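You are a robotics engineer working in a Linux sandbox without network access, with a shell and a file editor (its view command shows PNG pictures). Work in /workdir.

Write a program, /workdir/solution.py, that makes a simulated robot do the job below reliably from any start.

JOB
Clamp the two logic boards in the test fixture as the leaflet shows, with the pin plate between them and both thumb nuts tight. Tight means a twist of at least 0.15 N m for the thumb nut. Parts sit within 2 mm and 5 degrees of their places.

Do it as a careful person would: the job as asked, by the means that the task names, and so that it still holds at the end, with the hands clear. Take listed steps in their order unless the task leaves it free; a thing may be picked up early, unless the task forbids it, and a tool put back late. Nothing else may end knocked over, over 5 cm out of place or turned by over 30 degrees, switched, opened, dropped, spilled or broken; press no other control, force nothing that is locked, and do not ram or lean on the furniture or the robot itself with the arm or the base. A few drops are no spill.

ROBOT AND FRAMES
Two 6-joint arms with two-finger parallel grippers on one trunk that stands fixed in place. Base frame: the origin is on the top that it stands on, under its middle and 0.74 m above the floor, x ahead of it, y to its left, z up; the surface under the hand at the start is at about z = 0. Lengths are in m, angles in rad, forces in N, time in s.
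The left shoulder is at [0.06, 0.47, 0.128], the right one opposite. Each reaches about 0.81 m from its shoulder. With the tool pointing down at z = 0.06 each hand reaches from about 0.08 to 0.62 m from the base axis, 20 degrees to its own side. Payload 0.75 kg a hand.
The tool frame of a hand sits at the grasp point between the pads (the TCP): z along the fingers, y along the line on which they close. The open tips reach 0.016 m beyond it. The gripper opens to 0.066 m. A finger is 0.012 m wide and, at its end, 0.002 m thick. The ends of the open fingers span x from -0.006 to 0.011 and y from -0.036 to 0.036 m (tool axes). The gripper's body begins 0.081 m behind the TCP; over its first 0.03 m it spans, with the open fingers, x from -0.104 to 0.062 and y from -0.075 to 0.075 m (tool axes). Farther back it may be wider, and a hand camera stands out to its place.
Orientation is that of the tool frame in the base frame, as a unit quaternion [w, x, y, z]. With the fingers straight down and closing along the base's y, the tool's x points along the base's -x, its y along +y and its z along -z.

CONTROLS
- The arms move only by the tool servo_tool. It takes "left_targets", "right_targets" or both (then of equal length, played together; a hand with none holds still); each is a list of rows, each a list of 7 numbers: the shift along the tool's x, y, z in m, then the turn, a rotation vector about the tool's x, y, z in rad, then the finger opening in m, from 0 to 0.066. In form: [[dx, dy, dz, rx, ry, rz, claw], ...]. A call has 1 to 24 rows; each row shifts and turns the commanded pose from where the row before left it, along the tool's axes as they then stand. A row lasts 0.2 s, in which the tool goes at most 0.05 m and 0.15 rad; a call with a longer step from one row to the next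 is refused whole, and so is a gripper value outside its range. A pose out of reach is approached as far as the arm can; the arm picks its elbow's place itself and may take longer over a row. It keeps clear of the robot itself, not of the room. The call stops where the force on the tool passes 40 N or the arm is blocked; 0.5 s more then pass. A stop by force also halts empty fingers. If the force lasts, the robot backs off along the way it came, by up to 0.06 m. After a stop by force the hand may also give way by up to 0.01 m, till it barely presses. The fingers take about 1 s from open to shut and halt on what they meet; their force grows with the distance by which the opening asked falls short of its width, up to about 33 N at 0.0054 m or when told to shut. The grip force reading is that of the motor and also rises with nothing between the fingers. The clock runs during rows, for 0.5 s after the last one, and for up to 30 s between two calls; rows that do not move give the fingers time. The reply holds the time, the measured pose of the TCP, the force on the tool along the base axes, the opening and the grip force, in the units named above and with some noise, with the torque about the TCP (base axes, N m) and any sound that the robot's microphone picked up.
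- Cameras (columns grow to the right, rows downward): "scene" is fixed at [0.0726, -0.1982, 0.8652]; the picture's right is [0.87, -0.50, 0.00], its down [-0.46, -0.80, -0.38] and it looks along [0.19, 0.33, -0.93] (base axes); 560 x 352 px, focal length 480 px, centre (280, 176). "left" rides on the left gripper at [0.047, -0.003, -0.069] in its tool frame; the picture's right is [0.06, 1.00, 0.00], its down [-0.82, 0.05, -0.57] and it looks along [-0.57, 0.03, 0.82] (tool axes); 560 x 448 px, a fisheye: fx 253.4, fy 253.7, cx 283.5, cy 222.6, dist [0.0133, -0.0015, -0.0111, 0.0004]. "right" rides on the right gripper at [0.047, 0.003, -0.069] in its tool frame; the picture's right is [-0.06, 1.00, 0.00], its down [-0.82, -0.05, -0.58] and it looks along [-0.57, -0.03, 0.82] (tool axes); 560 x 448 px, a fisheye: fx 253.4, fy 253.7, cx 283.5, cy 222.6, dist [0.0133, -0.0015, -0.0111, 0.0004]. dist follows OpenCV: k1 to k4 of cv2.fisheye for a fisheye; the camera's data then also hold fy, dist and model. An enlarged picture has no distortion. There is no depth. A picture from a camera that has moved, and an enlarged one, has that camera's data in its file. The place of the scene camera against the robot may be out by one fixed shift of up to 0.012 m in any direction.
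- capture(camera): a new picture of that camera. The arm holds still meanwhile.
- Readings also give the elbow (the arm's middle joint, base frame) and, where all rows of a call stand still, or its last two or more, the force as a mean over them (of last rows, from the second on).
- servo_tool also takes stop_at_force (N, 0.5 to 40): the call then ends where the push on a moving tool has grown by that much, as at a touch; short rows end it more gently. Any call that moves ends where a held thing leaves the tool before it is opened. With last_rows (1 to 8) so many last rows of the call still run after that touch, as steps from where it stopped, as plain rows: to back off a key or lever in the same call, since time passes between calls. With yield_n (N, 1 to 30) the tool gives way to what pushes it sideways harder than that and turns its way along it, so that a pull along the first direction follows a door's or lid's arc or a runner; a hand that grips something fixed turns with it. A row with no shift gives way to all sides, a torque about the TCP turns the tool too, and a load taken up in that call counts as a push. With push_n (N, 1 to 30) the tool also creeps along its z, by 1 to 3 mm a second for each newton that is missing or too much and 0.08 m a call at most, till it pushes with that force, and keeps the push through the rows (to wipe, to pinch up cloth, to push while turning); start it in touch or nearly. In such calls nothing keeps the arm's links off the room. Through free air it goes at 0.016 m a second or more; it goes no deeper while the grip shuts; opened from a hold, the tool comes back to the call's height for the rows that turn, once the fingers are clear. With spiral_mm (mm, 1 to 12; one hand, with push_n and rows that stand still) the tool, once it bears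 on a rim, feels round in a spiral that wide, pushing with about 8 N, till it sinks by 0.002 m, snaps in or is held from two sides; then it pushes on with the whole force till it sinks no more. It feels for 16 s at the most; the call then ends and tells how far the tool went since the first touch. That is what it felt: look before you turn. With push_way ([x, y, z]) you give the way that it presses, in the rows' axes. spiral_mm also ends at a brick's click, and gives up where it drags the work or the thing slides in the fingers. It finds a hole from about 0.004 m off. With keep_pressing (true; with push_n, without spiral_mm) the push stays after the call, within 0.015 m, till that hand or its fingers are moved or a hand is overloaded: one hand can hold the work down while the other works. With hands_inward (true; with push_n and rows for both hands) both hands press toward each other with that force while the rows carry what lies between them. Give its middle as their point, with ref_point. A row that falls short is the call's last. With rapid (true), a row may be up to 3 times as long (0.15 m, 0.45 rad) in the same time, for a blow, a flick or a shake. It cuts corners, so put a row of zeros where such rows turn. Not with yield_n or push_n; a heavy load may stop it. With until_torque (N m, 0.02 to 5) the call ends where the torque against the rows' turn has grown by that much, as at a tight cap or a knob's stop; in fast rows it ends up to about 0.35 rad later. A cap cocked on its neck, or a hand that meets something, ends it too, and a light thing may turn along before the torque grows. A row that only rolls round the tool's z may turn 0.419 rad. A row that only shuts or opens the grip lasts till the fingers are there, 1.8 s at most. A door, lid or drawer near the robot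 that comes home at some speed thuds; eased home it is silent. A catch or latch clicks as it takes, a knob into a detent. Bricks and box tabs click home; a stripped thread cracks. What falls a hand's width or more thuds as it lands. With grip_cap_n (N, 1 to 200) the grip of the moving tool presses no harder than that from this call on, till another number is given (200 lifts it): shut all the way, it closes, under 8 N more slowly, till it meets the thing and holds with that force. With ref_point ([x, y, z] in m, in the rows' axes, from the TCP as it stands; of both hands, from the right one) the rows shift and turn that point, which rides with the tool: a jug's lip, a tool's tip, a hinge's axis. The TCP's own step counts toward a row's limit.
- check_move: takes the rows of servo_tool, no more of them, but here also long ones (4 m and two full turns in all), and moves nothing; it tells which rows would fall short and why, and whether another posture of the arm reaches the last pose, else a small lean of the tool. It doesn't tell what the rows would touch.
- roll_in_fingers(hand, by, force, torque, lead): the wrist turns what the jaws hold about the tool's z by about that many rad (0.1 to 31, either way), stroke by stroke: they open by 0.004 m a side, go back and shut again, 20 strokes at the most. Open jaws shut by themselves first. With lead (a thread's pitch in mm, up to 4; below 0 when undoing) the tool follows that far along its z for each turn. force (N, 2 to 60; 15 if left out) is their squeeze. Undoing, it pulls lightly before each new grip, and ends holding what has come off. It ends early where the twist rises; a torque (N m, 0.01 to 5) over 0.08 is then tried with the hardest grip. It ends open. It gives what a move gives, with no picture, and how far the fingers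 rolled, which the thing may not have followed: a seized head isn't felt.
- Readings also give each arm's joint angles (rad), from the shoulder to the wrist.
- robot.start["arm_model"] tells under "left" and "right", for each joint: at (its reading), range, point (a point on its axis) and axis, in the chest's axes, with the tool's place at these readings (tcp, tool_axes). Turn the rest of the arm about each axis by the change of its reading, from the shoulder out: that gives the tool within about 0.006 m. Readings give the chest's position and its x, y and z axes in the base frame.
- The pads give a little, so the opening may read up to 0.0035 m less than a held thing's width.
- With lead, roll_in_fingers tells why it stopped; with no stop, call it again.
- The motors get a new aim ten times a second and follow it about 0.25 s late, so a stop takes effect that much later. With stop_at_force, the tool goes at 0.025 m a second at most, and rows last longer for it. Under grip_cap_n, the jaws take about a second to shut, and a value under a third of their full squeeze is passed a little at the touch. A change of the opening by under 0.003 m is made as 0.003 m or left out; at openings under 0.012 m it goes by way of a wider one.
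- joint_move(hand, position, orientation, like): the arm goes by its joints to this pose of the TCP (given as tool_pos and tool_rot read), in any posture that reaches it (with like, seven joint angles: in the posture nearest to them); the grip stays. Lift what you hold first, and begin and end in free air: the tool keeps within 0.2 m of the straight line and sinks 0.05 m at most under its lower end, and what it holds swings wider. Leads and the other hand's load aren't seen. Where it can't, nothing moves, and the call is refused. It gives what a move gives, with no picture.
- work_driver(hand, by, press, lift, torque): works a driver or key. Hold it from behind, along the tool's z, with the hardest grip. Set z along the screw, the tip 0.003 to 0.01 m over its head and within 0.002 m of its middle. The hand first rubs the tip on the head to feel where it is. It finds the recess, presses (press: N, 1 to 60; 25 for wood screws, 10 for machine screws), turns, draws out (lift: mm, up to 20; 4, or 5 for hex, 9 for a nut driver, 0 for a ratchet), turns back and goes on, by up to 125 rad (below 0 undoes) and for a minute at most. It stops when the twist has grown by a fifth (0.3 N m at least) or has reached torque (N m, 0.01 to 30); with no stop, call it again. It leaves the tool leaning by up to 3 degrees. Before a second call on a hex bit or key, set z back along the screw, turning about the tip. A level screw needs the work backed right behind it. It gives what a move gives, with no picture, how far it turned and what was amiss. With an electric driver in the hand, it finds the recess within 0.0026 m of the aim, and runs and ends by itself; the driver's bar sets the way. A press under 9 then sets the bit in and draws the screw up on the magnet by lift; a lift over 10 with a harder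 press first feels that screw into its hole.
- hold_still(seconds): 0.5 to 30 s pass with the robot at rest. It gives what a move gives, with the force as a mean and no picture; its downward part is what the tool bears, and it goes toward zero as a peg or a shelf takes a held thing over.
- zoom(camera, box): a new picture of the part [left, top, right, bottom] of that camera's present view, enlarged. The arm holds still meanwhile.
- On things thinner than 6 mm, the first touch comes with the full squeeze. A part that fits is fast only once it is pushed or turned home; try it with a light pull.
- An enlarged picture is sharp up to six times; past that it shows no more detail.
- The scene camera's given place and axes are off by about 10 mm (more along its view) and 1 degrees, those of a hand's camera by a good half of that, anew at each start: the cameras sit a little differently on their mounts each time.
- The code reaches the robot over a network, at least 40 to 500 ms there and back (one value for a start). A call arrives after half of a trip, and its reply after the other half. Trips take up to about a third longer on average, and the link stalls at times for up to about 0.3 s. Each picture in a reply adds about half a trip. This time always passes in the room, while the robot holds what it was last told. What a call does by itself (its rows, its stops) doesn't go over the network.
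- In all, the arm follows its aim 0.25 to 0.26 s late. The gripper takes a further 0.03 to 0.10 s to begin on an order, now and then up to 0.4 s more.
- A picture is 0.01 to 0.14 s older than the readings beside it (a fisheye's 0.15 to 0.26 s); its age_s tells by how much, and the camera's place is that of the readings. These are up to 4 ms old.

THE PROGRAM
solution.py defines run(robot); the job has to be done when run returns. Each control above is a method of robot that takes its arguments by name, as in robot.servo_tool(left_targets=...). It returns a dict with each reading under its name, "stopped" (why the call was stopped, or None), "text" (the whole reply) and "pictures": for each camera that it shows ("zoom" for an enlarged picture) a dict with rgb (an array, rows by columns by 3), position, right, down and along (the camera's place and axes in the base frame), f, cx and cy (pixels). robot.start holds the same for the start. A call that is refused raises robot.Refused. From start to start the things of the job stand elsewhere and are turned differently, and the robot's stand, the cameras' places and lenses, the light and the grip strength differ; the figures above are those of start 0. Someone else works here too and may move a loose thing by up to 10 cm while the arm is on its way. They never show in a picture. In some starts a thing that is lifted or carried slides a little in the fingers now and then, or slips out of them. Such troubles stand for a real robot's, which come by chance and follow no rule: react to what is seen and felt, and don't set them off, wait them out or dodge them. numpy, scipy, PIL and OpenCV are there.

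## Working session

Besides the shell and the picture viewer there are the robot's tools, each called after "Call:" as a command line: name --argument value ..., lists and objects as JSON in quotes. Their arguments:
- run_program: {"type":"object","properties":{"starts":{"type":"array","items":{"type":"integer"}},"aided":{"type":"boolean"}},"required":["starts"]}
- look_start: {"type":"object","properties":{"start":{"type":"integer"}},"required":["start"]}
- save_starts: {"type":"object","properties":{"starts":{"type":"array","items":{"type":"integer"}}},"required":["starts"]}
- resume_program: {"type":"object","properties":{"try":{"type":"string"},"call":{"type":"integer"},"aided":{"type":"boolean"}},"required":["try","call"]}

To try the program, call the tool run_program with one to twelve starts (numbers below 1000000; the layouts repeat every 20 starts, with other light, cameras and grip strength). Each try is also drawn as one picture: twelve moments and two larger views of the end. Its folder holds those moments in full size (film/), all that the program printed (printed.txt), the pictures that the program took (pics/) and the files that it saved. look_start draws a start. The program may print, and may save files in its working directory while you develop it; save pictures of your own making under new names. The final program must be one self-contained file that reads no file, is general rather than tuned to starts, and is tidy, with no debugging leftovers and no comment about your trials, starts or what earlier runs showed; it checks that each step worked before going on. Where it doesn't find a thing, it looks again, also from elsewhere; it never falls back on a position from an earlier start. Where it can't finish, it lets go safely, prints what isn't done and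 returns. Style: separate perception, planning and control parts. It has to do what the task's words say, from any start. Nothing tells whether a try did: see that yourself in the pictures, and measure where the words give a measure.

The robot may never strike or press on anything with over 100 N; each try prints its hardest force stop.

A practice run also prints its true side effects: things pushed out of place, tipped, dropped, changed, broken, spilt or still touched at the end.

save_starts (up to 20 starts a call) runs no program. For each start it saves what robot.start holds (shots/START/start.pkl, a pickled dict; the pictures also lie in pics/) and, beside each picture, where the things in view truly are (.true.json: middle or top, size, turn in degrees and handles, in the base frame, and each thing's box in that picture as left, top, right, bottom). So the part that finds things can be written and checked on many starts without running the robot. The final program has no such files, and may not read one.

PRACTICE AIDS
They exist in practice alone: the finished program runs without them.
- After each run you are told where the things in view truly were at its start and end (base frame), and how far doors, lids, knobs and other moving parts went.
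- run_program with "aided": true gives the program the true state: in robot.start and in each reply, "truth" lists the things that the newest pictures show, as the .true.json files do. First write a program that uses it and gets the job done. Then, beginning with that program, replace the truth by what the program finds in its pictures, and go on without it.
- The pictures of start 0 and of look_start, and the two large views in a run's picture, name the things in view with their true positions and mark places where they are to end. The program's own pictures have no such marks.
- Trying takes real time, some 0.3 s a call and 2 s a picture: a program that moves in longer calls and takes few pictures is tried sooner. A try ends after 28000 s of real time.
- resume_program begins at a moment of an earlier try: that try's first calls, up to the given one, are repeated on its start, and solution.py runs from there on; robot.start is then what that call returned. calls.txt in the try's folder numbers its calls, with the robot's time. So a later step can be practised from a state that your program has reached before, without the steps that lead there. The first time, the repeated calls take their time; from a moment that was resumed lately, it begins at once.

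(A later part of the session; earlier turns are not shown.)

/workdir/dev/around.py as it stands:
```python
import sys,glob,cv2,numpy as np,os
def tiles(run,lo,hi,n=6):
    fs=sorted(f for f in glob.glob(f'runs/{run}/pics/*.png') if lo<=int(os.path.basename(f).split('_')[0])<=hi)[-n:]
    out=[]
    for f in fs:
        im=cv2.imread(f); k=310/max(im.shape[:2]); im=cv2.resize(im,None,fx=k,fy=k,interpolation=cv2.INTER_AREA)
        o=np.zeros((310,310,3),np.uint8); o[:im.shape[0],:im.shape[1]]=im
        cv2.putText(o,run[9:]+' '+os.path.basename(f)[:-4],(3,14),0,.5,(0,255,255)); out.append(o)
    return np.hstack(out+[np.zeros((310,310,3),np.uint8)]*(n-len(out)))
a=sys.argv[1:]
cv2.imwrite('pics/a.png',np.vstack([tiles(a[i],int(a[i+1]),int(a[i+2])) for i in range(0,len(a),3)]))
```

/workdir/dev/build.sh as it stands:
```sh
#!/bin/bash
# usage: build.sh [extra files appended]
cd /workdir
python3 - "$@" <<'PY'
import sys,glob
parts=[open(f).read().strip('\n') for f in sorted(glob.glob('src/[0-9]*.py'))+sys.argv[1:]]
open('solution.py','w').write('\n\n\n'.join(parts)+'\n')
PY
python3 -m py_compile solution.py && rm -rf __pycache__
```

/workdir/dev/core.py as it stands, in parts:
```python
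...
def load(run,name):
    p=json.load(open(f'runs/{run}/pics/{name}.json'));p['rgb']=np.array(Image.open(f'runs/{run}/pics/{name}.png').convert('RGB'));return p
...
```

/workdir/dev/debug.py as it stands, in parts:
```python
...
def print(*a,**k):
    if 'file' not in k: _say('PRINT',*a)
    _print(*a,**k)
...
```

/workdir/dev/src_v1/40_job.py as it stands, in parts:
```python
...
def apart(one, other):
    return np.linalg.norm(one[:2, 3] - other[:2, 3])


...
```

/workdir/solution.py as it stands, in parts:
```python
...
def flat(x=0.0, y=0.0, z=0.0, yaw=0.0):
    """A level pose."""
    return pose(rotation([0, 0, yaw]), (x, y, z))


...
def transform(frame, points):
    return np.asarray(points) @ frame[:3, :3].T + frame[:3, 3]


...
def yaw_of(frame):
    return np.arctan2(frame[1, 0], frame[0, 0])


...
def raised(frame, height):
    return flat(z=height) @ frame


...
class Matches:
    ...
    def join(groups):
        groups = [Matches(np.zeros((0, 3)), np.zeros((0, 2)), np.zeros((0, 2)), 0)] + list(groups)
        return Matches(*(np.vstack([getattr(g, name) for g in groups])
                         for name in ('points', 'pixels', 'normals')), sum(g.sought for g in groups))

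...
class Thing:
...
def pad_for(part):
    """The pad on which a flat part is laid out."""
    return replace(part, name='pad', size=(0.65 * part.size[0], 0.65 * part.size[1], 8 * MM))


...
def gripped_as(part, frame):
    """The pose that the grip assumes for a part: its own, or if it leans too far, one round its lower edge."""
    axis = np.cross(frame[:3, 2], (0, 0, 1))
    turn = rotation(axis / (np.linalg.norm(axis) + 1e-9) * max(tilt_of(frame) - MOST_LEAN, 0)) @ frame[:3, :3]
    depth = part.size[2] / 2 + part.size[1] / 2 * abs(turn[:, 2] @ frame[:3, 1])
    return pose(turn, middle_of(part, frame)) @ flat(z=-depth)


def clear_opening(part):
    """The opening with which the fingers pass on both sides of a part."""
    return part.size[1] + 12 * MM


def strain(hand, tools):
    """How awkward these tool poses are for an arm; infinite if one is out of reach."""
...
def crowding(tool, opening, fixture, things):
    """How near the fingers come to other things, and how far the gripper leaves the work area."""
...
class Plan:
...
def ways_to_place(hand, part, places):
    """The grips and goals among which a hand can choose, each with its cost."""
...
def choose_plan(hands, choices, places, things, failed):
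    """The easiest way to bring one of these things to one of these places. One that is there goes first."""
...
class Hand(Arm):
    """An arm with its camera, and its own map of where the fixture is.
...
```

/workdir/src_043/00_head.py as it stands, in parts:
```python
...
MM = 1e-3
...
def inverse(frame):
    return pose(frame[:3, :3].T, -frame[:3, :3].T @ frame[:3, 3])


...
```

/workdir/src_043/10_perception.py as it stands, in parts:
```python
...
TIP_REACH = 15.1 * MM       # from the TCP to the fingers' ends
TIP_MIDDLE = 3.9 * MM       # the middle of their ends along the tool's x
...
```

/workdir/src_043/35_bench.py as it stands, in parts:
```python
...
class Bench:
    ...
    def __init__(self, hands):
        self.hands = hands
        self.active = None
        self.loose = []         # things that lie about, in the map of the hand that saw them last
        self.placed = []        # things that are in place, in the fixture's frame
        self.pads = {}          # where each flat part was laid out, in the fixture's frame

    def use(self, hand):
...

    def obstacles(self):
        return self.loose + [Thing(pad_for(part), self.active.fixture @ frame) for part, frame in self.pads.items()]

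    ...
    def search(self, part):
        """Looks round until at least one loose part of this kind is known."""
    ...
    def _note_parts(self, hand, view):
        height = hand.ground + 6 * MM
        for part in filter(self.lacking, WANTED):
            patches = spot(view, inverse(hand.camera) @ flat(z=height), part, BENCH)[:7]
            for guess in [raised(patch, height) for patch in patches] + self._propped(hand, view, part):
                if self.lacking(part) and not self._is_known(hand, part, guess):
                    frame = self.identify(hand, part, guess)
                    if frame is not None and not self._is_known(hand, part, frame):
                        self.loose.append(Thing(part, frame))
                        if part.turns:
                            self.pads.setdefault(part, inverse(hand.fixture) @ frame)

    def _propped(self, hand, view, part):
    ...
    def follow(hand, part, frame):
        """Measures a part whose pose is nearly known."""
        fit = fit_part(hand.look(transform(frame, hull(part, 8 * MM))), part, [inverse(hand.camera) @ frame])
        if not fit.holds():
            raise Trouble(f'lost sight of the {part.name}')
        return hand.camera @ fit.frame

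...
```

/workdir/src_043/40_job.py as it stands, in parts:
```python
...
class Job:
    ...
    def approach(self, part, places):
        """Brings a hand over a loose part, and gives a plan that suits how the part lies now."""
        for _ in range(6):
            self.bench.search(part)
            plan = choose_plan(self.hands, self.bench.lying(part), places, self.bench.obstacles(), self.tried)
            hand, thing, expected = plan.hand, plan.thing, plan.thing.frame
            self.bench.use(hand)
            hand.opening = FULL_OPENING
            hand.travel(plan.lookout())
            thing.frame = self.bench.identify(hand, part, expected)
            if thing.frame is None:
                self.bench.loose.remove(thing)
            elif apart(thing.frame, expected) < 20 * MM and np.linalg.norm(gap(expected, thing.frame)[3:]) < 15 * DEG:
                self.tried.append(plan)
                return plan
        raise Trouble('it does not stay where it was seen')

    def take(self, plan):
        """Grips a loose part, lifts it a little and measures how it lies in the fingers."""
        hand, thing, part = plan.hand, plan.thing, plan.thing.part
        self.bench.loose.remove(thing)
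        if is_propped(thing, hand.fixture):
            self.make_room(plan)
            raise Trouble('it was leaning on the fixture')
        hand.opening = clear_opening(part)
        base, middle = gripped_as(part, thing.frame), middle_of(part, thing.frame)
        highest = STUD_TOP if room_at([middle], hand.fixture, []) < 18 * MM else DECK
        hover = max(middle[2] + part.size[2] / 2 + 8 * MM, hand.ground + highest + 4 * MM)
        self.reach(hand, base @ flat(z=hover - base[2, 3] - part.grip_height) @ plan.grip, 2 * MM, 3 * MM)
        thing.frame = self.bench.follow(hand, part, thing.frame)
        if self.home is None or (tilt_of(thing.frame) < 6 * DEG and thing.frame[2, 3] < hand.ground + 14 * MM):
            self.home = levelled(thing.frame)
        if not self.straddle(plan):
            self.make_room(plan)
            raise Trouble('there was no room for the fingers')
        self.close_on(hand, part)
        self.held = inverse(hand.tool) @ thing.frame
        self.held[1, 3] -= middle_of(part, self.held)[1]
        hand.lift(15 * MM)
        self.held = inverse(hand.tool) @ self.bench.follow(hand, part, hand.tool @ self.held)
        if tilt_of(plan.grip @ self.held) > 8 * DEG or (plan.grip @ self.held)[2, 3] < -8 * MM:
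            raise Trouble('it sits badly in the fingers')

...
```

```bash
cd /workdir && cp solution.py solution_045.py && cp -r src src_045; for r in 045_start44004 045_start45005 045_start50014 045_start52018; do echo == $r; grep capture runs/$r/calls.txt | tr '\n' ';'; echo; ls runs/$r/pics/*.png | xargs -n1 basename | sed 's/_zoom.png//' | awk -v r=$r 'r~/52018/ || NR<62' | tr '\n' ' '; echo; done
```

```text
== 045_start44004
4 6.8 s capture;17 25.3 s capture;58 83.6 s capture;409 509.1 s capture;411 511.6 s capture;413 514.1 s capture;
000_left.png 000_right.png 000_scene.png 005_right.png 006 007 008 009 010 011 012 013 016 020_left.png 021 022 023 027 029 032 042 047 048 058 059 071_left.png 072 076 078 089 094 095 101 102 104 105 107 108 110 112 114 115 119 120 126 128 140 145 146 148 149 152 153 155 156 158 159 161 162 167 168 
== 045_start45005
4 7.5 s capture;18 28.9 s capture;49 82.6 s capture;151 227.8 s capture;204 313.0 s capture;
000_left.png 000_right.png 000_scene.png 005_right.png 006 007 008 009 010 011 013 014 015 018 022_left.png 023 024 028 030 033 044 049 050 062_left.png 063 066 068 079 084 085 088 089 091 092 095 096 098 099 101 102 107 108 113 116 127 132 133 137 138 141 142 144 145 147 148 150 151 156 157 161 163 
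== 045_start50014
4 6.7 s capture;16 22.2 s capture;
000_left.png 000_right.png 000_scene.png 005_right.png 006 007 008 009 010 011 012 015 019_left.png 020 021 022 025 027 030 041 047 048 064 066 078 083 084 089 090 092 093 095 097 099 100 102 103 108 109 116 118 130 134 135 143 144 146 147 150 151 153 154 156 157 159 160 165 166 169 172 183 
== 045_start52018
4 7.5 s capture;17 30.3 s capture;370 555.1 s capture;
000_left.png 000_right.png 000_scene.png 005_right.png 006 007 008 009 011 012 013 014 017 021_left.png 022 024 027 029 033 044 049 050 052 053 056 057 059 060 063 064 066 067 070 071 076 077 084 086 098 104 105 109 110 113 114 116 117 119 120 123 124 126 127 132 133 137 139 148 153 154 156 157 159 160 163 164 168 169 174 176 185 190 191 194 195 197 198 200 201 204 205 207 208 212 213 219 221 227 231 245 249 250 255 256 258 259 267 276 286 311 337 364 390 404 409 416_left.png 417 421 423 431 436 437 440 441 443 444 448 449 451 452 460 472 482 509 535 560 585 598 603 
```

```bash
cd /workdir && python3 dev/around.py 045_start44004 42 71 045_start45005 33 63 045_start50014 27 66 045_start52018 390 421; sed -n 36,62p runs/045_start50014/calls.txt | tr '\n' ';'; echo;  sed -n 36,62p runs/045_start44004/calls.txt | tr '\n' ';'
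```

```text
36 45.8 s servo_tool;37 49.0 s servo_tool;38 50.2 s servo_tool;39 50.2 s zoom;40 50.4 s zoom;41 51.7 s servo_tool;42 54.6 s servo_tool;43 56.4 s servo_tool;44 57.6 s servo_tool;45 58.7 s servo_tool;46 59.9 s servo_tool;47 61.1 s servo_tool;48 62.2 s servo_tool;49 63.4 s servo_tool;50 64.4 s servo_tool;51 66.3 s servo_tool;52 67.6 s servo_tool;53 67.7 s zoom;54 70.2 s servo_tool;55 70.2 s zoom;56 71.4 s servo_tool;57 72.4 s servo_tool;58 73.5 s servo_tool;59 74.5 s servo_tool;60 75.5 s servo_tool;61 76.7 s servo_tool;62 77.9 s servo_tool;
36 51.1 s servo_tool;37 54.2 s servo_tool;38 55.5 s servo_tool;39 55.7 s zoom;40 56.0 s zoom;41 57.4 s servo_tool;42 58.5 s servo_tool;43 59.6 s servo_tool;44 60.7 s servo_tool;45 61.8 s servo_tool;46 62.9 s servo_tool;47 64.0 s servo_tool;48 64.2 s zoom;49 64.5 s zoom;50 66.5 s servo_tool;51 69.9 s servo_tool;52 72.0 s servo_tool;53 73.2 s servo_tool;54 74.5 s servo_tool;55 75.6 s servo_tool;56 77.9 s servo_tool;57 83.4 s servo_tool;58 83.6 s capture;59 84.0 s zoom;60 89.8 s servo_tool;61 90.7 s servo_tool;62 90.9 s zoom;
```

View /workdir/pics/a.png

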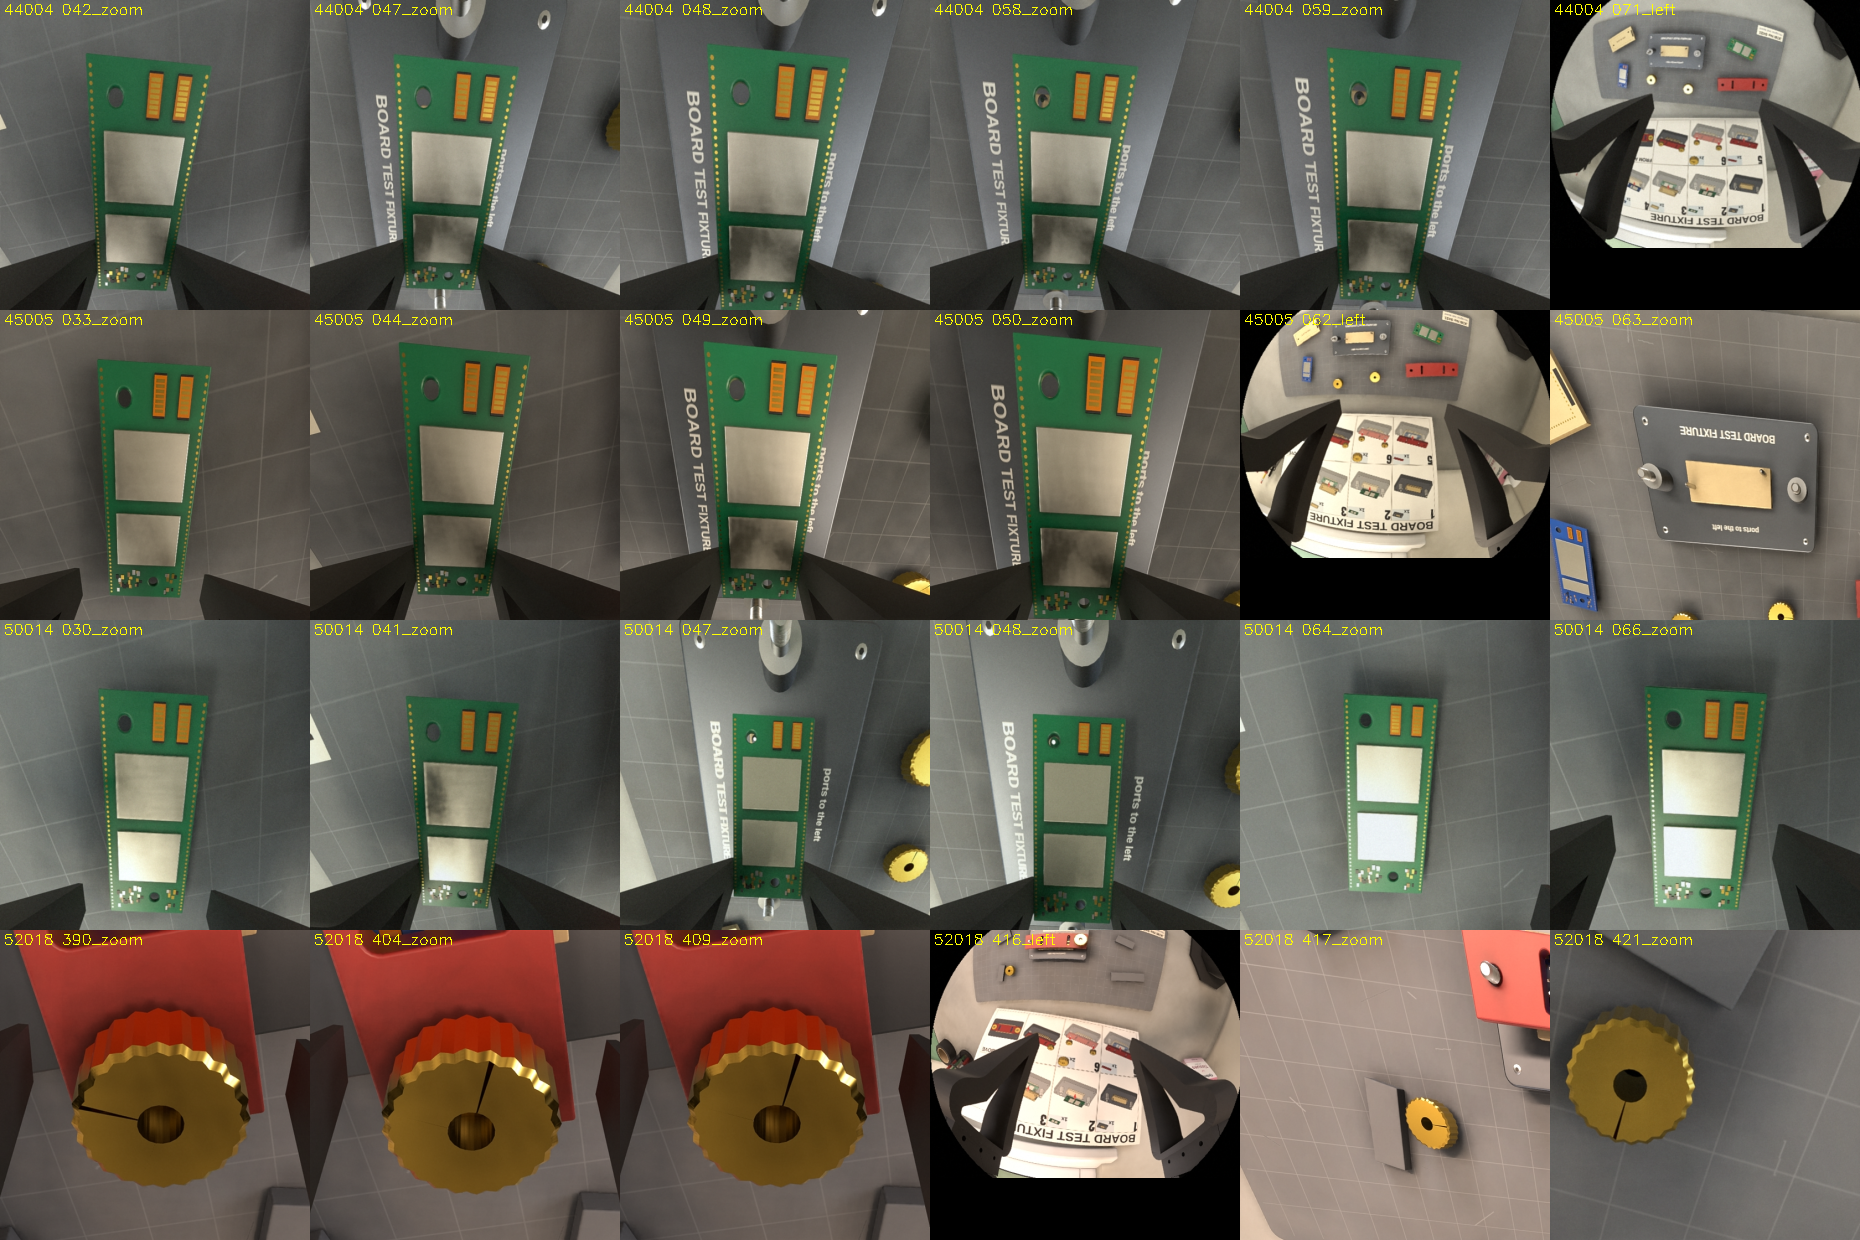

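```bash
cd /workdir && python3 dev/around.py 043_start16004 28 62 044_start26005 28 62 044_start31014 28 62 045_start42001 28 62
```

```text
(no output)
```

View /workdir/pics/a.png

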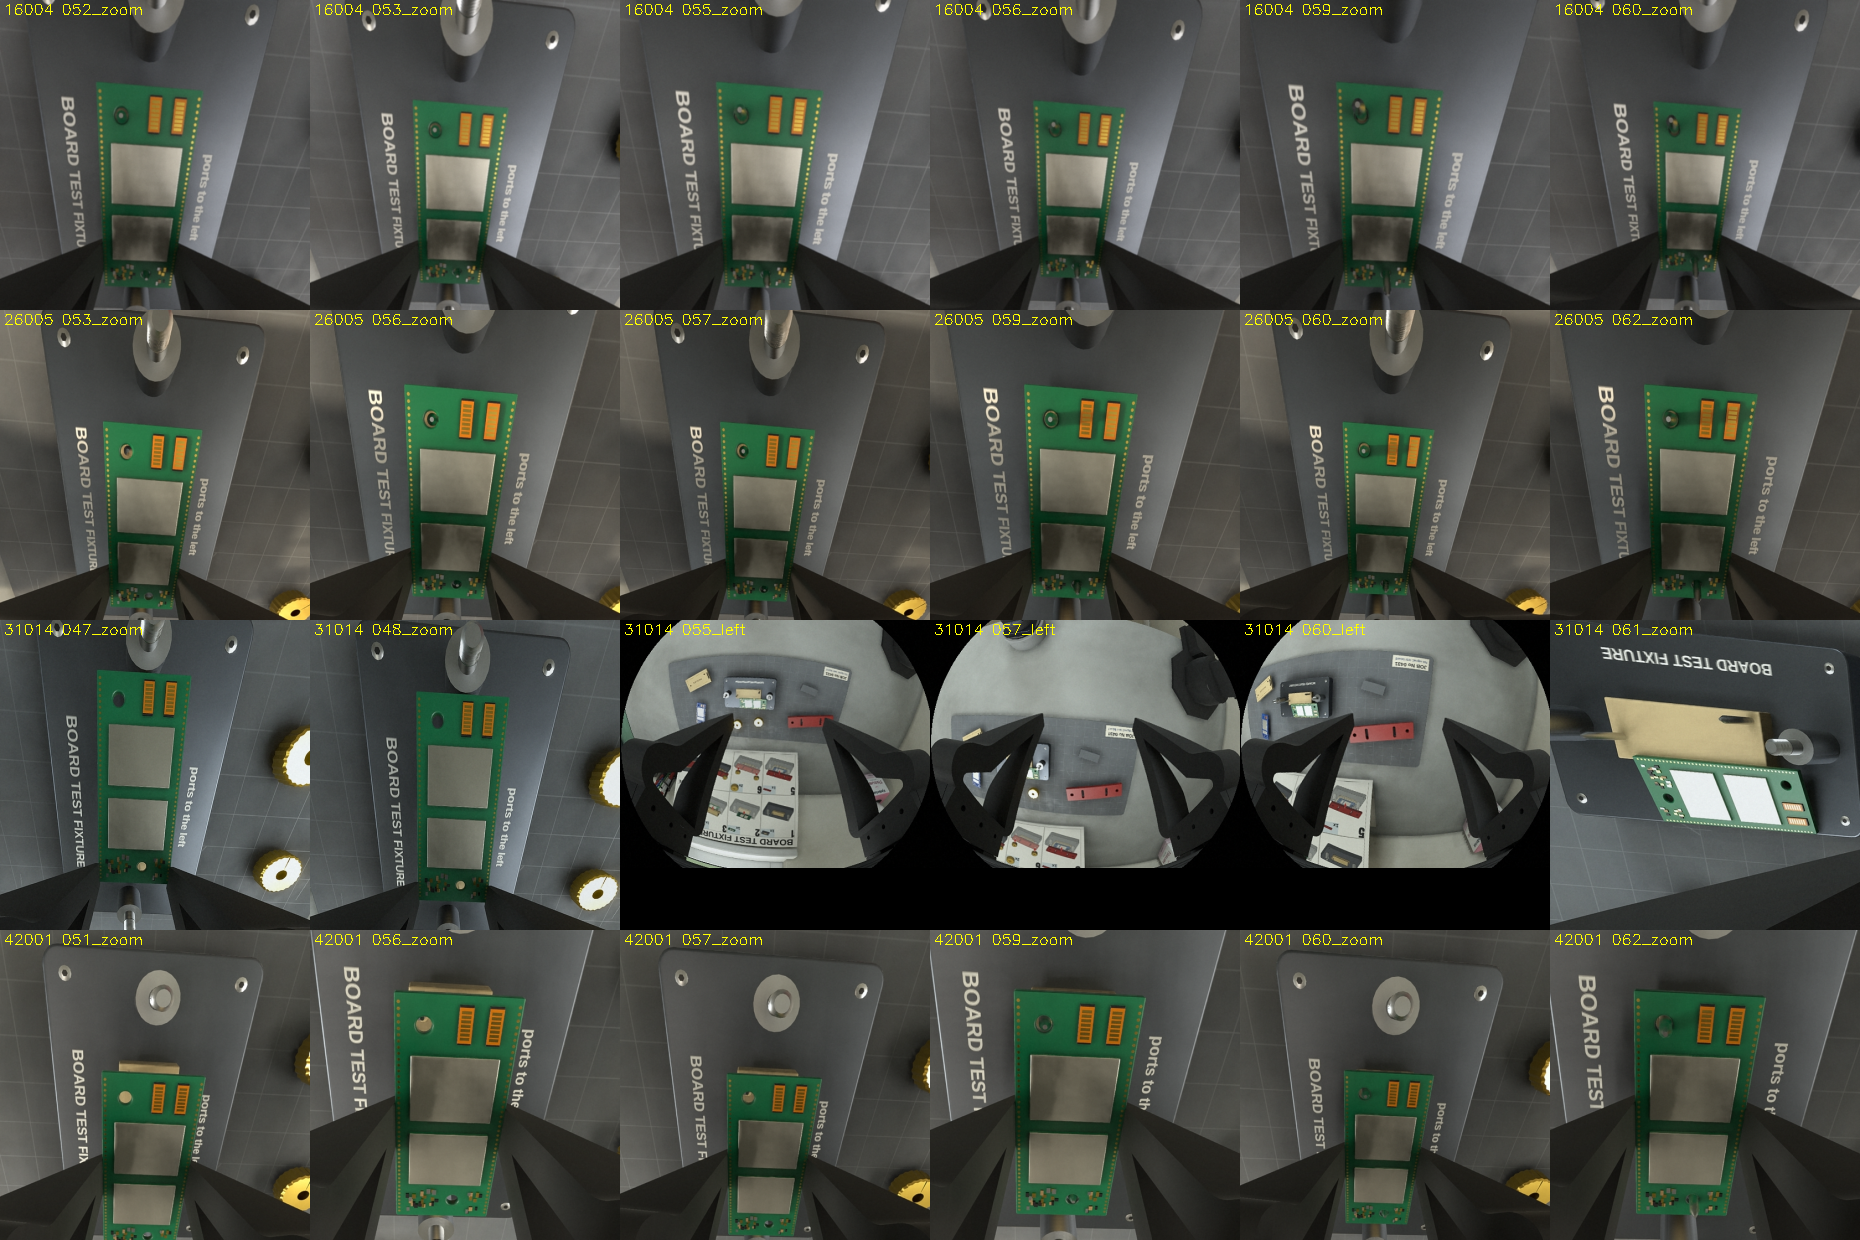

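```bash
cd /workdir && cat > dev/firstplan.py <<'EOF'
import sys,pickle,json,importlib.util,numpy as np
spec=importlib.util.spec_from_file_location('s',sys.argv[1]);S=importlib.util.module_from_spec(spec);sys.modules['s']=S;spec.loader.exec_module(S)
class R: pass
seen=set()
for s in range(20):
    r=R();r.start=pickle.load(open(f'shots/{s}/start.pkl','rb'))
    th={}
    for cam in ('scene','left','right'):
        for t in json.load(open(f'shots/{s}/pics/000_{cam}.true.json'))['things']: th[t['name']]=t
    if 'test fixture' not in th: continue
    c=th['test fixture']['centre']; key=tuple(float(v) for v in np.round(c[:2],3))
    if key in seen: continue
    seen.add(key)
    hands=[S.Hand(r,x) for x in ('right','left')]
    for h in hands: h.fixture=S.flat(c[0],c[1],0.006,-np.pi/2)
    T=[S.Thing(p,S.flat(c[0]+dx,c[1]+dy,0.014,a*S.DEG)) for p,dx,dy,a in ((S.GREEN,-.02,.15,-104),(S.PLATE,-.033,-.145,-69),(S.BLUE,.067,-.15,-12),(S.BAR,.065,.17,-81))]
    pads=[S.Thing(S.pad_for(t.part),t.frame) for t in T] if hasattr(S,'pad_for') else []
    out=[]
    for i,t in enumerate(T):
        p=S.choose_plan(hands,[t],[S.flat()],T[i:]+pads,[])
        g=p.grip; tip=S.transform(g,(S.TIP_MIDDLE,0,S.TIP_REACH))
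        out.append(f"{p.hand.side[0]} yaw{S.yaw_of(g)/S.DEG:4.0f} x{tip[0]*1e3:4.0f} pitch{np.arcsin(g[0,2])/S.DEG:4.0f}")
    print(key,' | '.join(out))
    if len(sys.argv)>2 and key==(0.205,0.025):
        t=T[0];h=hands[1]
        for grip,goal,cost in S.ways_to_place(h,t.part,[S.flat()]):
            p=S.Plan(h,t,grip,goal);start=S.gripped_as(t.part,t.frame)
            cr=S.crowding(start@grip,S.clear_opening(t.part),h.fixture,T[1:]+pads)
            tools=[start@grip,h.fixture@S.raised(goal,t.part.seat)@grip]
            tools+=[S.raised(x,h.ground+S.TRAVEL_HEIGHT-x[2,3]) for x in tools]
            tip=S.transform(grip,(S.TIP_MIDDLE,0,S.TIP_REACH))
            print(f"   yaw{S.yaw_of(grip)/S.DEG:4.0f} x{tip[0]*1e3:4.0f} pitch{np.arcsin(grip[0,2])/S.DEG:4.0f} base {cost:.2f} crowd {cr:.2f} strain",[round(float(S.strain(h,[x])),2) for x in tools])
EOF
echo now; python3 dev/firstplan.py solution.py v; echo old; python3 dev/firstplan.py solution_034.py; rm -rf __pycache__
```

```text
now
(0.255, 0.025) l yaw 180 x   0 pitch   0 | r yaw   0 x   0 pitch   0 | r yaw   0 x   0 pitch   0 | l yaw 180 x   0 pitch   0
(0.205, -0.025) l yaw 180 x   0 pitch   0 | r yaw   0 x   0 pitch   0 | r yaw   0 x   0 pitch   0 | l yaw 180 x   0 pitch   0
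(0.155, -0.025) l yaw 180 x   0 pitch   0 | r yaw   0 x   0 pitch   0 | r yaw   0 x   0 pitch   0 | l yaw 180 x   0 pitch   0
(0.205, 0.025) l yaw 180 x   0 pitch   0 | r yaw   0 x   0 pitch   0 | r yaw   0 x   0 pitch   0 | l yaw 180 x   0 pitch   0
   yaw   0 x   0 pitch   0 base 0.00 crowd 0.30 strain [0.17, 0.23, 0.17, 0.23]
   yaw 180 x   0 pitch   0 base 0.00 crowd 0.17 strain [0.05, 0.07, 0.06, 0.07]
   yaw   0 x   0 pitch  -8 base 0.14 crowd 0.26 strain [0.18, 0.24, 0.18, 0.24]
   yaw 180 x   0 pitch   8 base 0.14 crowd 0.21 strain [0.06, 0.06, 0.06, 0.07]
   yaw   0 x   0 pitch   8 base 0.14 crowd 0.34 strain [0.15, 0.21, 0.16, 0.22]
   yaw 180 x   0 pitch  -8 base 0.14 crowd 0.14 strain [0.05, 0.08, 0.06, 0.08]
   yaw   0 x   0 pitch -16 base 0.28 crowd 0.22 strain [0.19, 0.25, 0.19, 0.26]
   yaw 180 x   0 pitch  16 base 0.28 crowd 0.24 strain [0.06, 0.06, 0.06, 0.06]
   yaw   0 x   0 pitch  16 base 0.28 crowd 0.36 strain [0.13, 0.2, 0.14, 0.21]
   yaw 180 x   0 pitch -16 base 0.28 crowd 0.10 strain [0.06, 0.09, 0.06, 0.1]
   yaw   0 x -20 pitch   0 base 0.50 crowd 0.36 strain [0.16, 0.22, 0.17, 0.22]
   yaw 180 x -20 pitch   0 base 0.50 crowd 0.22 strain [0.05, 0.07, 0.06, 0.07]
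   yaw   0 x -20 pitch  -8 base 0.64 crowd 0.32 strain [0.18, 0.23, 0.18, 0.23]
   yaw 180 x -20 pitch   8 base 0.64 crowd 0.26 strain [0.06, 0.06, 0.06, 0.06]
   yaw   0 x -20 pitch   8 base 0.64 crowd 0.39 strain [0.15, 0.21, 0.15, 0.21]
   yaw 180 x -20 pitch  -8 base 0.64 crowd 0.19 strain [0.05, 0.07, 0.06, 0.08]
   yaw   0 x -20 pitch -16 base 0.78 crowd 0.27 strain [0.19, 0.24, 0.19, 0.24]
   yaw 180 x -20 pitch  16 base 0.78 crowd 0.29 strain [0.07, 0.06, 0.06, 0.06]
   yaw   0 x -20 pitch  16 base 0.78 crowd 0.42 strain [0.12, 0.19, 0.14, 0.2]
   yaw 180 x -20 pitch -16 base 0.78 crowd 0.15 strain [0.05, 0.08, 0.06, 0.09]
   yaw   0 x  20 pitch   0 base 0.50 crowd 0.25 strain [0.17, 0.23, 0.18, 0.24]
   yaw 180 x  20 pitch   0 base 0.50 crowd 0.12 strain [0.06, 0.07, 0.06, 0.08]
   yaw   0 x  20 pitch  -8 base 0.64 crowd 0.21 strain [0.19, 0.24, 0.19, 0.25]
   yaw 180 x  20 pitch   8 base 0.64 crowd 0.16 strain [0.06, 0.07, 0.06, 0.07]
   yaw   0 x  20 pitch   8 base 0.64 crowd 0.28 strain [0.16, 0.22, 0.16, 0.22]
   yaw 180 x  20 pitch  -8 base 0.64 crowd 0.09 strain [0.06, 0.09, 0.06, 0.09]
   yaw   0 x  20 pitch -16 base 0.78 crowd 0.17 strain [0.2, 0.26, 0.2, 0.27]
   yaw 180 x  20 pitch  16 base 0.78 crowd 0.18 strain [0.06, 0.06, 0.06, 0.07]
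   yaw   0 x  20 pitch  16 base 0.78 crowd 0.31 strain [0.14, 0.21, 0.15, 0.21]
   yaw 180 x  20 pitch -16 base 0.78 crowd 0.06 strain [0.06, 0.1, 0.06, 0.12]
(0.155, 0.025) l yaw 180 x   0 pitch   0 | r yaw   0 x   0 pitch   0 | r yaw   0 x   0 pitch   0 | l yaw 180 x   0 pitch   0
(0.255, -0.025) l yaw 180 x   0 pitch   0 | r yaw   0 x   0 pitch   0 | r yaw   0 x   0 pitch   0 | l yaw 180 x   0 pitch   0
(0.305, 0.025) l yaw 180 x   0 pitch   0 | r yaw   0 x   0 pitch   0 | r yaw   0 x   0 pitch   0 | l yaw 180 x   0 pitch   0
(0.205, 0.075) l yaw 180 x   0 pitch   0 | r yaw   0 x   0 pitch   0 | r yaw   0 x   0 pitch   0 | l yaw 180 x   0 pitch   0
old
(0.255, 0.025) l yaw 180 x   0 pitch   0 | r yaw   0 x   0 pitch   0 | r yaw   0 x   0 pitch   0 | l yaw 180 x   0 pitch   0
(0.205, -0.025) l yaw 180 x   0 pitch   0 | r yaw   0 x   0 pitch   0 | r yaw   0 x   0 pitch   0 | l yaw 180 x   0 pitch   0
(0.155, -0.025) l yaw 180 x   0 pitch   0 | r yaw   0 x   0 pitch   0 | r yaw   0 x   0 pitch   0 | l yaw 180 x   0 pitch   0
(0.205, 0.025) l yaw 180 x   0 pitch   0 | r yaw   0 x   0 pitch   0 | r yaw   0 x   0 pitch   0 | l yaw 180 x   0 pitch   0
(0.155, 0.025) l yaw 180 x   0 pitch   0 | r yaw   0 x   0 pitch   0 | r yaw   0 x   0 pitch   0 | l yaw 180 x   0 pitch   0
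(0.255, -0.025) l yaw 180 x   0 pitch   0 | r yaw   0 x   0 pitch   0 | r yaw   0 x   0 pitch   0 | l yaw 180 x   0 pitch   0
(0.305, 0.025) l yaw 180 x   0 pitch   0 | r yaw   0 x   0 pitch   0 | r yaw   0 x   0 pitch   0 | l yaw 180 x   0 pitch   0
(0.205, 0.075) l yaw 180 x   0 pitch   0 | r yaw   0 x   0 pitch   0 | r yaw   0 x   0 pitch   0 | l yaw 180 x   0 pitch   0
```

```bash
cd /workdir && cat runs/*/printed.txt | grep -vE "^Done|held thing left" | sed 's/[0-9.]\+/N/g' | cut -c1-90 | sort | uniq -c | sort -rn | head -30
cat > dev/whygrip.py <<'EOF'
_choose = choose_plan
def choose_plan(hands, choices, places, things, failed):
    plan = _choose(hands, choices, places, things, failed)
    thing = plan.thing
    own = [t for t in things if t.part.name == 'pad' and t.part.tint == thing.part.tint]
    bare = _choose(hands, choices, places, [t for t in things if t not in own], failed)
    tip = lambda p: round(transform(p.grip, (TIP_MIDDLE, 0, TIP_REACH))[0] / MM)
    print('map offset mm', np.round((hands[1].fixture - hands[0].fixture)[:3, 3] / MM, 1),
          'own pad in part frame', [np.round((inverse(thing.frame) @ t.frame)[:2, 3] / MM, 1) for t in own],
          'grip x', tip(plan), 'without own pad', tip(bare))
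    raise SystemExit
def run(robot):
    try:
        Job(robot).run()
    except SystemExit:
        pass
EOF
dev/build.sh dev/whygrip.py
```

```text
     87 pressure bar: there was no room for the fingers
     76 pin plate: the pin plate is nowhere to be seen
     67 pin plate: there was no room for the fingers
     40 green logic board: there was no room for the fingers
     39 green logic board: the green logic board is nowhere to be seen
     27 thumb nut: lost sight of the thumb nut
     25 blue logic board: there was no room for the fingers
     22 green logic board: something is in the way
     20 pin plate: INJECTED at N -N N
     14 pressure bar: a pose is out of reach
     14 pressure bar: INJECTED at N N N
     13 thumb nut: a pose is out of reach
     13 green logic board: INJECTED at N N N
     12 pressure bar: lost sight of the fixture
     12 pin plate: INJECTED at N N N
     12 Gave up: the pin plate would not go onN Not done: pin plate, blue logic board, pressure ba
     11 blue logic board: INJECTED at N -N N
     10 green logic board: INJECTED drop mid
     10 blue logic board: INJECTED at N N N
      9 thumb nut: lost sight of the fixture
      9 green logic board: INJECTED at N -N N
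      9 green logic board: INJECTED at -N N N
      9 Gave up: the pressure bar would not go onN Not done: pressure bar, thumb nut, thumb nut
      8 thumb nut: something is in the way
      8 pressure bar: neither hand can bring the pressure bar to its place
      7 thumb nut: the thumb nut is nowhere to be seen
      7 pin plate: lost sight of the fixture
      7 pin plate: a pose is out of reach
      7 pin plate: INJECTED drop mid
      6 Gave up: the green logic board would not go onN Not done: green logic board, pin plate, bl
```

Call:
run_program --starts '[44004,45005,50014,42001]' --aided false

```text
start 44004: the program ran to its end; ended at 34 s after 22 calls; force stops 0; side effects: none; picture: runs/046_start44004/film.png
truly, at the start (base frame, m): green logic board middle [0.235, 0.175, 0.016], turned -104.0 degrees; pin plate middle [0.222, -0.12, 0.017], turned -69.0 degrees; blue logic board middle [0.322, -0.125, 0.016], turned -12.0 degrees; pressure bar middle [0.32, 0.195, 0.018], turned -81.0 degrees; thumb nut middle [0.35, 0.06, 0.014], turned 90.0 degrees; thumb nut middle [0.331, -0.037, 0.014], turned -103.0 degrees; test fixture middle [0.255, 0.025, 0.035], turned -90.0 degrees; grey job board middle [0.28, 0.025, 0.007], turned -90.0 degrees; test fixture leaflet middle [0.541, 0.081, 0.133], turned -83.0 degrees; pencil middle [0.603, -0.369, 0.089], turned -29.0 degrees; pen middle [0.606, -0.4, 0.075], turned 29.0 degrees; marker pen middle [0.633, -0.368, 0.072], turned 17.0 degrees; pen middle [0.655, -0.371, 0.075], turned -152.0 degrees; pen pot middle [0.631, -0.385, 0.049], turned -90.0 degrees; pen middle [0.629, -0.413, 0.075], turned 91.0 degrees; pencil middle [0.658, -0.4, 0.089], turned 150.0 degrees
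truly, at the end (base frame, m): green logic board middle [0.235, 0.175, 0.016], turned -104.0 degrees; pin plate middle [0.222, -0.12, 0.017], turned -69.0 degrees; blue logic board middle [0.322, -0.125, 0.016], turned -12.0 degrees; pressure bar middle [0.32, 0.195, 0.018], turned -81.0 degrees; thumb nut middle [0.35, 0.06, 0.014], turned 90.0 degrees; thumb nut middle [0.331, -0.037, 0.014], turned -103.0 degrees; test fixture middle [0.255, 0.025, 0.035], turned -90.0 degrees; grey job board middle [0.28, 0.025, 0.007], turned -90.0 degrees; test fixture leaflet middle [0.541, 0.081, 0.133], turned -83.0 degrees; pencil middle [0.603, -0.369, 0.089], turned -29.0 degrees; pen middle [0.606, -0.4, 0.075], turned 29.0 degrees; marker pen middle [0.633, -0.368, 0.072], turned 17.0 degrees; pen middle [0.629, -0.413, 0.075], turned 91.0 degrees; pen middle [0.655, -0.371, 0.075], turned -152.0 degrees; pencil middle [0.658, -0.4, 0.089], turned 150.0 degrees; pen pot middle [0.631, -0.385, 0.049], turned -90.0 degrees
map offset mm [ 3.4 -0.8 -0.8] own pad in part frame [array([-3.2, 12.7])] grip x 20 without own pad 0

start 45005: the program ran to its end; ended at 37 s after 22 calls; force stops 0; side effects: none; picture: runs/046_start45005/film.png
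truly, at the start (base frame, m): green logic board middle [0.185, 0.175, 0.016], turned -104.0 degrees; pin plate middle [0.172, -0.12, 0.017], turned -69.0 degrees; blue logic board middle [0.272, -0.125, 0.016], turned -12.0 degrees; pressure bar middle [0.27, 0.195, 0.018], turned -81.0 degrees; thumb nut middle [0.3, 0.06, 0.014], turned 90.0 degrees; thumb nut middle [0.316, -0.035, 0.014], turned 50.0 degrees; test fixture leaflet middle [0.504, 0.011, 0.133], turned -89.0 degrees; test fixture middle [0.205, 0.025, 0.035], turned -90.0 degrees; grey job board middle [0.23, 0.025, 0.007], turned -90.0 degrees; pencil middle [0.553, -0.369, 0.089], turned -29.0 degrees; marker pen middle [0.583, -0.368, 0.072], turned 17.0 degrees; pen pot middle [0.581, -0.384, 0.049], turned -90.0 degrees; pen middle [0.58, -0.412, 0.075], turned 91.0 degrees; pencil middle [0.608, -0.4, 0.089], turned 150.0 degrees
truly, at the end (base frame, m): green logic board middle [0.185, 0.175, 0.016], turned -104.0 degrees; pin plate middle [0.172, -0.12, 0.017], turned -69.0 degrees; blue logic board middle [0.272, -0.125, 0.016], turned -12.0 degrees; pressure bar middle [0.27, 0.195, 0.018], turned -81.0 degrees; thumb nut middle [0.3, 0.06, 0.014], turned 90.0 degrees; thumb nut middle [0.316, -0.035, 0.014], turned 50.0 degrees; test fixture middle [0.205, 0.025, 0.035], turned -90.0 degrees; grey job board middle [0.23, 0.025, 0.007], turned -90.0 degrees; pencil middle [0.553, -0.369, 0.089], turned -29.0 degrees; pen middle [0.556, -0.4, 0.075], turned 29.0 degrees; test fixture leaflet middle [0.504, 0.011, 0.133], turned -89.0 degrees; marker pen middle [0.583, -0.368, 0.072], turned 17.0 degrees; pen middle [0.58, -0.412, 0.075], turned 91.0 degrees; pen middle [0.605,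 -0.371, 0.075], turned -152.0 degrees; pencil middle [0.608, -0.4, 0.089], turned 150.0 degrees; pen pot middle [0.581, -0.384, 0.049], turned -90.0 degrees
map offset mm [-7.1  8.3 -3.1] own pad in part frame [array([ -1.1, -16. ])] grip x 20 without own pad 0

start 50014: the program ran to its end; ended at 29 s after 21 calls; force stops 0; side effects: none; picture: runs/046_start50014/film.png
truly, at the start (base frame, m): green logic board middle [0.285, 0.175, 0.016], turned -104.0 degrees; pin plate middle [0.272, -0.12, 0.017], turned -69.0 degrees; blue logic board middle [0.372, -0.125, 0.016], turned -12.0 degrees; pressure bar middle [0.37, 0.195, 0.018], turned -81.0 degrees; thumb nut middle [0.388, 0.051, 0.014], turned 22.0 degrees; thumb nut middle [0.4, -0.01, 0.014], turned 90.0 degrees; test fixture middle [0.305, 0.025, 0.035], turned -90.0 degrees; grey job board middle [0.33, 0.025, 0.007], turned -90.0 degrees; test fixture leaflet middle [0.6, -0.025, 0.133], turned -87.0 degrees; pencil middle [0.653, -0.369, 0.089], turned -29.0 degrees
truly, at the end (base frame, m): green logic board middle [0.285, 0.175, 0.016], turned -104.0 degrees; pin plate middle [0.272, -0.12, 0.017], turned -69.0 degrees; blue logic board middle [0.372, -0.125, 0.016], turned -12.0 degrees; pressure bar middle [0.37, 0.195, 0.018], turned -81.0 degrees; thumb nut middle [0.388, 0.051, 0.014], turned 22.0 degrees; thumb nut middle [0.4, -0.01, 0.014], turned 90.0 degrees; test fixture middle [0.305, 0.025, 0.035], turned -90.0 degrees; grey job board middle [0.33, 0.025, 0.007], turned -90.0 degrees; test fixture leaflet middle [0.6, -0.025, 0.133], turned -87.0 degrees; pencil middle [0.653, -0.369, 0.089], turned -29.0 degrees; pen middle [0.656, -0.4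, 0.075], turned 29.0 degrees; pen middle [0.68, -0.412, 0.075], turned 91.0 degrees; marker pen middle [0.683, -0.368, 0.072], turned 17.0 degrees; pen pot middle [0.681, -0.384, 0.049], turned -90.0 degrees; pen middle [0.705, -0.371, 0.075], turned -152.0 degrees; pencil middle [0.708, -0.4, 0.089], turned 150.0 degrees
map offset mm [ 4.6  5.5 -0.5] own pad in part frame [array([-9.3, 14.9])] grip x 20 without own pad 0

start 42001: the program ran to its end; ended at 33 s after 25 calls; force stops 0; side effects: none; picture: runs/046_start42001/film.png
truly, at the start (base frame, m): green logic board middle [0.185, 0.125, 0.016], turned -104.0 degrees; pin plate middle [0.172, -0.17, 0.017], turned -69.0 degrees; blue logic board middle [0.272, -0.175, 0.016], turned -12.0 degrees; pressure bar middle [0.27, 0.145, 0.018], turned -81.0 degrees; thumb nut middle [0.287, 0.01, 0.014], turned 124.0 degrees; thumb nut middle [0.3, -0.06, 0.014], turned 90.0 degrees; test fixture leaflet middle [0.477, -0.108, 0.133], turned -92.0 degrees; grey job board middle [0.23, -0.025, 0.007], turned -90.0 degrees; test fixture middle [0.205, -0.025, 0.035], turned -90.0 degrees; pen pot middle [0.581, -0.434, 0.049], turned -90.0 degrees
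truly, at the end (base frame, m): green logic board middle [0.185, 0.125, 0.016], turned -104.0 degrees; pin plate middle [0.172, -0.17, 0.017], turned -69.0 degrees; blue logic board middle [0.272, -0.175, 0.016], turned -12.0 degrees; pressure bar middle [0.27, 0.145, 0.018], turned -81.0 degrees; thumb nut middle [0.287, 0.01, 0.014], turned 124.0 degrees; thumb nut middle [0.3, -0.06, 0.014], turned 90.0 degrees; test fixture middle [0.205, -0.025, 0.035], turned -90.0 degrees; grey job board middle [0.23, -0.025, 0.007], turned -90.0 degrees; test fixture leaflet middle [0.477, -0.108, 0.133], turned -92.0 degrees; pencil middle [0.553, -0.419, 0.089], turned -29.0 degrees; pen middle [0.556, -0.45, 0.075], turned 29.0 degrees; marker pen middle [0.583, -0.418, 0.072], turned 17.0 degrees; pen middle [0.58, -0.462, 0.075], turned 91.0 degrees; pen middle [0.605, -0.421, 0.075], turned -152.0 degrees; pencil middle [0.608, -0.45, 0.089], turned 150.0 degrees; pen pot middle [0.581, -0.434, 0.049], turned -90.0 degrees
map offset mm [-9.5  4.6  6.6] own pad in part frame [array([-2.8, -6. ])] grip x 0 without own pad 0
```

```bash
cd /workdir && cat runs/*/printed.txt | grep -E "lost sight of the (green|blue|pin|pressure)|does not stay" | sort | uniq -c; python3 - <<'EOF'
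p='src/35_bench.py';s=open(p).read()
s=s.replace('''                        self.loose.append(Thing(part, frame))
                        if part.turns:
                            self.pads.setdefault(part, inverse(hand.fixture) @ frame)
''','''                        self.loose.append(Thing(part, frame))
''',1)
s=s.replace('''        self.pads = {}          # where each flat part was laid out, in the fixture's frame
''','''        self.pads = {}          # where each flat part was first taken from, in the fixture's frame
''',1)
s=s.replace('''    def obstacles(self):
''','''    def note_pad(self, thing):
        """Remembers the pad that a flat part leaves behind."""
        if thing.part.turns:
            self.pads.setdefault(thing.part, inverse(self.active.fixture) @ thing.frame)

    def obstacles(self):
''',1)
open(p,'w').write(s)
p='src/40_job.py';s=open(p).read()
s=s.replace('''        for _ in range(6):
            self.bench.search(part)
''','''        for leeway in np.array([5, 10, 20, 20, 20, 20, 20]) * MM:
            self.bench.search(part)
''',1)
s=s.replace('''elif apart(thing.frame, expected) < 20 * MM and''','''elif apart(thing.frame, expected) < leeway and''',1)
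s=s.replace('''        thing.frame = self.bench.follow(hand, part, thing.frame)
        if self.home is None''','''        thing.frame = self.bench.follow(hand, part, thing.frame)
        self.bench.note_pad(thing)
        if self.home is None''',1)
open(p,'w').write(s)
EOF
diff -r src_045 src; cat dev/beside.py; cat dev/place.py; cat dev/tr.sh; ls runs | grep -E "^(039|040|042)"
```

```text
      1 blue logic board: lost sight of the blue logic board
      2 green logic board: lost sight of the green logic board
      1 pin plate: lost sight of the pin plate
      1 pressure bar: lost sight of the pressure bar
      5 thumb nut: it does not stay where it was seen
diff -r src_045/35_bench.py src/35_bench.py
24c24
<         self.pads = {}          # where each flat part was laid out, in the fixture's frame
---
>         self.pads = {}          # where each flat part was first taken from, in the fixture's frame
36a37,41
>     def note_pad(self, thing):
>         """Remembers the pad that a flat part leaves behind."""
>         if thing.part.turns:
>             self.pads.setdefault(thing.part, inverse(self.active.fixture) @ thing.frame)
> 
125,126d129
<                         if part.turns:
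<                             self.pads.setdefault(part, inverse(hand.fixture) @ frame)
diff -r src_045/40_job.py src/40_job.py
94c94
<         for _ in range(6):
---
>         for leeway in np.array([5, 10, 20, 20, 20, 20, 20]) * MM:
104c104
<             elif apart(thing.frame, expected) < 20 * MM and np.linalg.norm(gap(expected, thing.frame)[3:]) < 15 * DEG:
---
>             elif apart(thing.frame, expected) < leeway and np.linalg.norm(gap(expected, thing.frame)[3:]) < 15 * DEG:
121a122
>         self.bench.note_pad(thing)
# ---- development: drops each flat part once beside or half on its pad ----
_DROPPED=set()
_thread_on=Job.thread_on
def _thread_on2(s,plan,lowest):
    hand,part=plan.hand,plan.thing.part
    key=len(s.to_do)
    if key in _DROPPED or not part.turns: return _thread_on(s,plan,lowest)
    _DROPPED.add(key)
    rng=np.random.default_rng(int(abs(s.hands[0].robot.start['left_tool_pos'][0])*1e4)+key)
    W=part.size[1]/MM;side=rng.choice([-1,1])
    spots=[(0,0.83*W+2,0),(0,0.83*W+2,0),(8,0.83*W+4,3),(-10,0.6*W,0),(12,0.83*W+8,20)]
    x,y,yaw=spots[0 if part is BAR and rng.random()<.6 else rng.integers(len(spots))];_say('INJECT',part.name,x,side*y,yaw)
    _say('PAD error',_d6(hand.fixture@s.bench.pads[part],s.home))
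    t=s.home@flat(x*MM,side*y*MM,6*MM,yaw*DEG)@inverse(s.held)
    hand.settle(raised(t,6*MM),1*MM,2*MM);hand.lower(t)
    hand.set_opening(part.size[1]+8*MM);hand.robot.hold_still(seconds=1);hand.lift(40*MM);hand.set_opening(0)
    raise Trouble(f'INJECTED at {x} {side*y:.0f} {yaw}')
Job.thread_on=_thread_on2
# ---- development: sets each part down once in an awkward place, from a small height ----
_DROPPED=set()
_thread_on=Job.thread_on
def _thread_on2(s,plan,lowest):
    hand,part=plan.hand,plan.thing.part
    key=len(s.to_do)
    if key in _DROPPED: return _thread_on(s,plan,lowest)
    _DROPPED.add(key)
    rng=np.random.default_rng(int(abs(s.hands[0].robot.start['left_tool_pos'][0])*1e4)+key)
    side=-1 if hand.side=='left' else 1
    if part.turns:
        spots=[(side*62,-22,20,44),(side*80,-25,70,34),(side*20,-42,5,34),(side*83,0,90,34),(side*45,24,0,44),(side*45,-50,0,34)]
    else: spots=[(side*52,-26,0,54),(side*20,0,0,54),(side*40,55,0,30),(side*80,0,0,30)]
    x,y,yaw,z=spots[rng.integers(len(spots))];_say('INJECT',part.name,x,y,yaw,z)
    if part is BAR: z=62
    t=hand.fixture@flat(x*MM,y*MM,z*MM,side*yaw*DEG)@plan.goal@inverse(s.held)
    if np.isinf(strain(hand,[t,raised(t,.05)])): t=hand.fixture@flat(x*MM,y*MM,z*MM,-side*yaw*DEG)@plan.goal@inverse(s.held)
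    hand.travel(raised(t,max(0,62-z)*MM));hand.lower(t)
    hand.set_opening(part.size[1]+8*MM);hand.robot.hold_still(seconds=1);hand.lift(40*MM);hand.set_opening(0)
    raise Trouble(f'INJECTED at {x} {y} {yaw}')
Job.thread_on=_thread_on2
#!/bin/bash
sed -e 's/fit_part//; s/track_fixture/TF/; s/thread_on/T/; s/ logic board//; s/pressure //; s/thumb //;s/  */ /g; s/\[ /[/g' /workdir/runs/$1/trace.txt
039_start0
039_start12
039_start14
039_start17
039_start19
039_start2
039_start6
039_start9
040_start11
040_start15
040_start2
040_start22
040_start4
042_start1
042_start10
042_start13
042_start7
```

```bash
cd /workdir && dev/build.sh dev/debug.py dev/beside.py && echo built
```

```text
built
```

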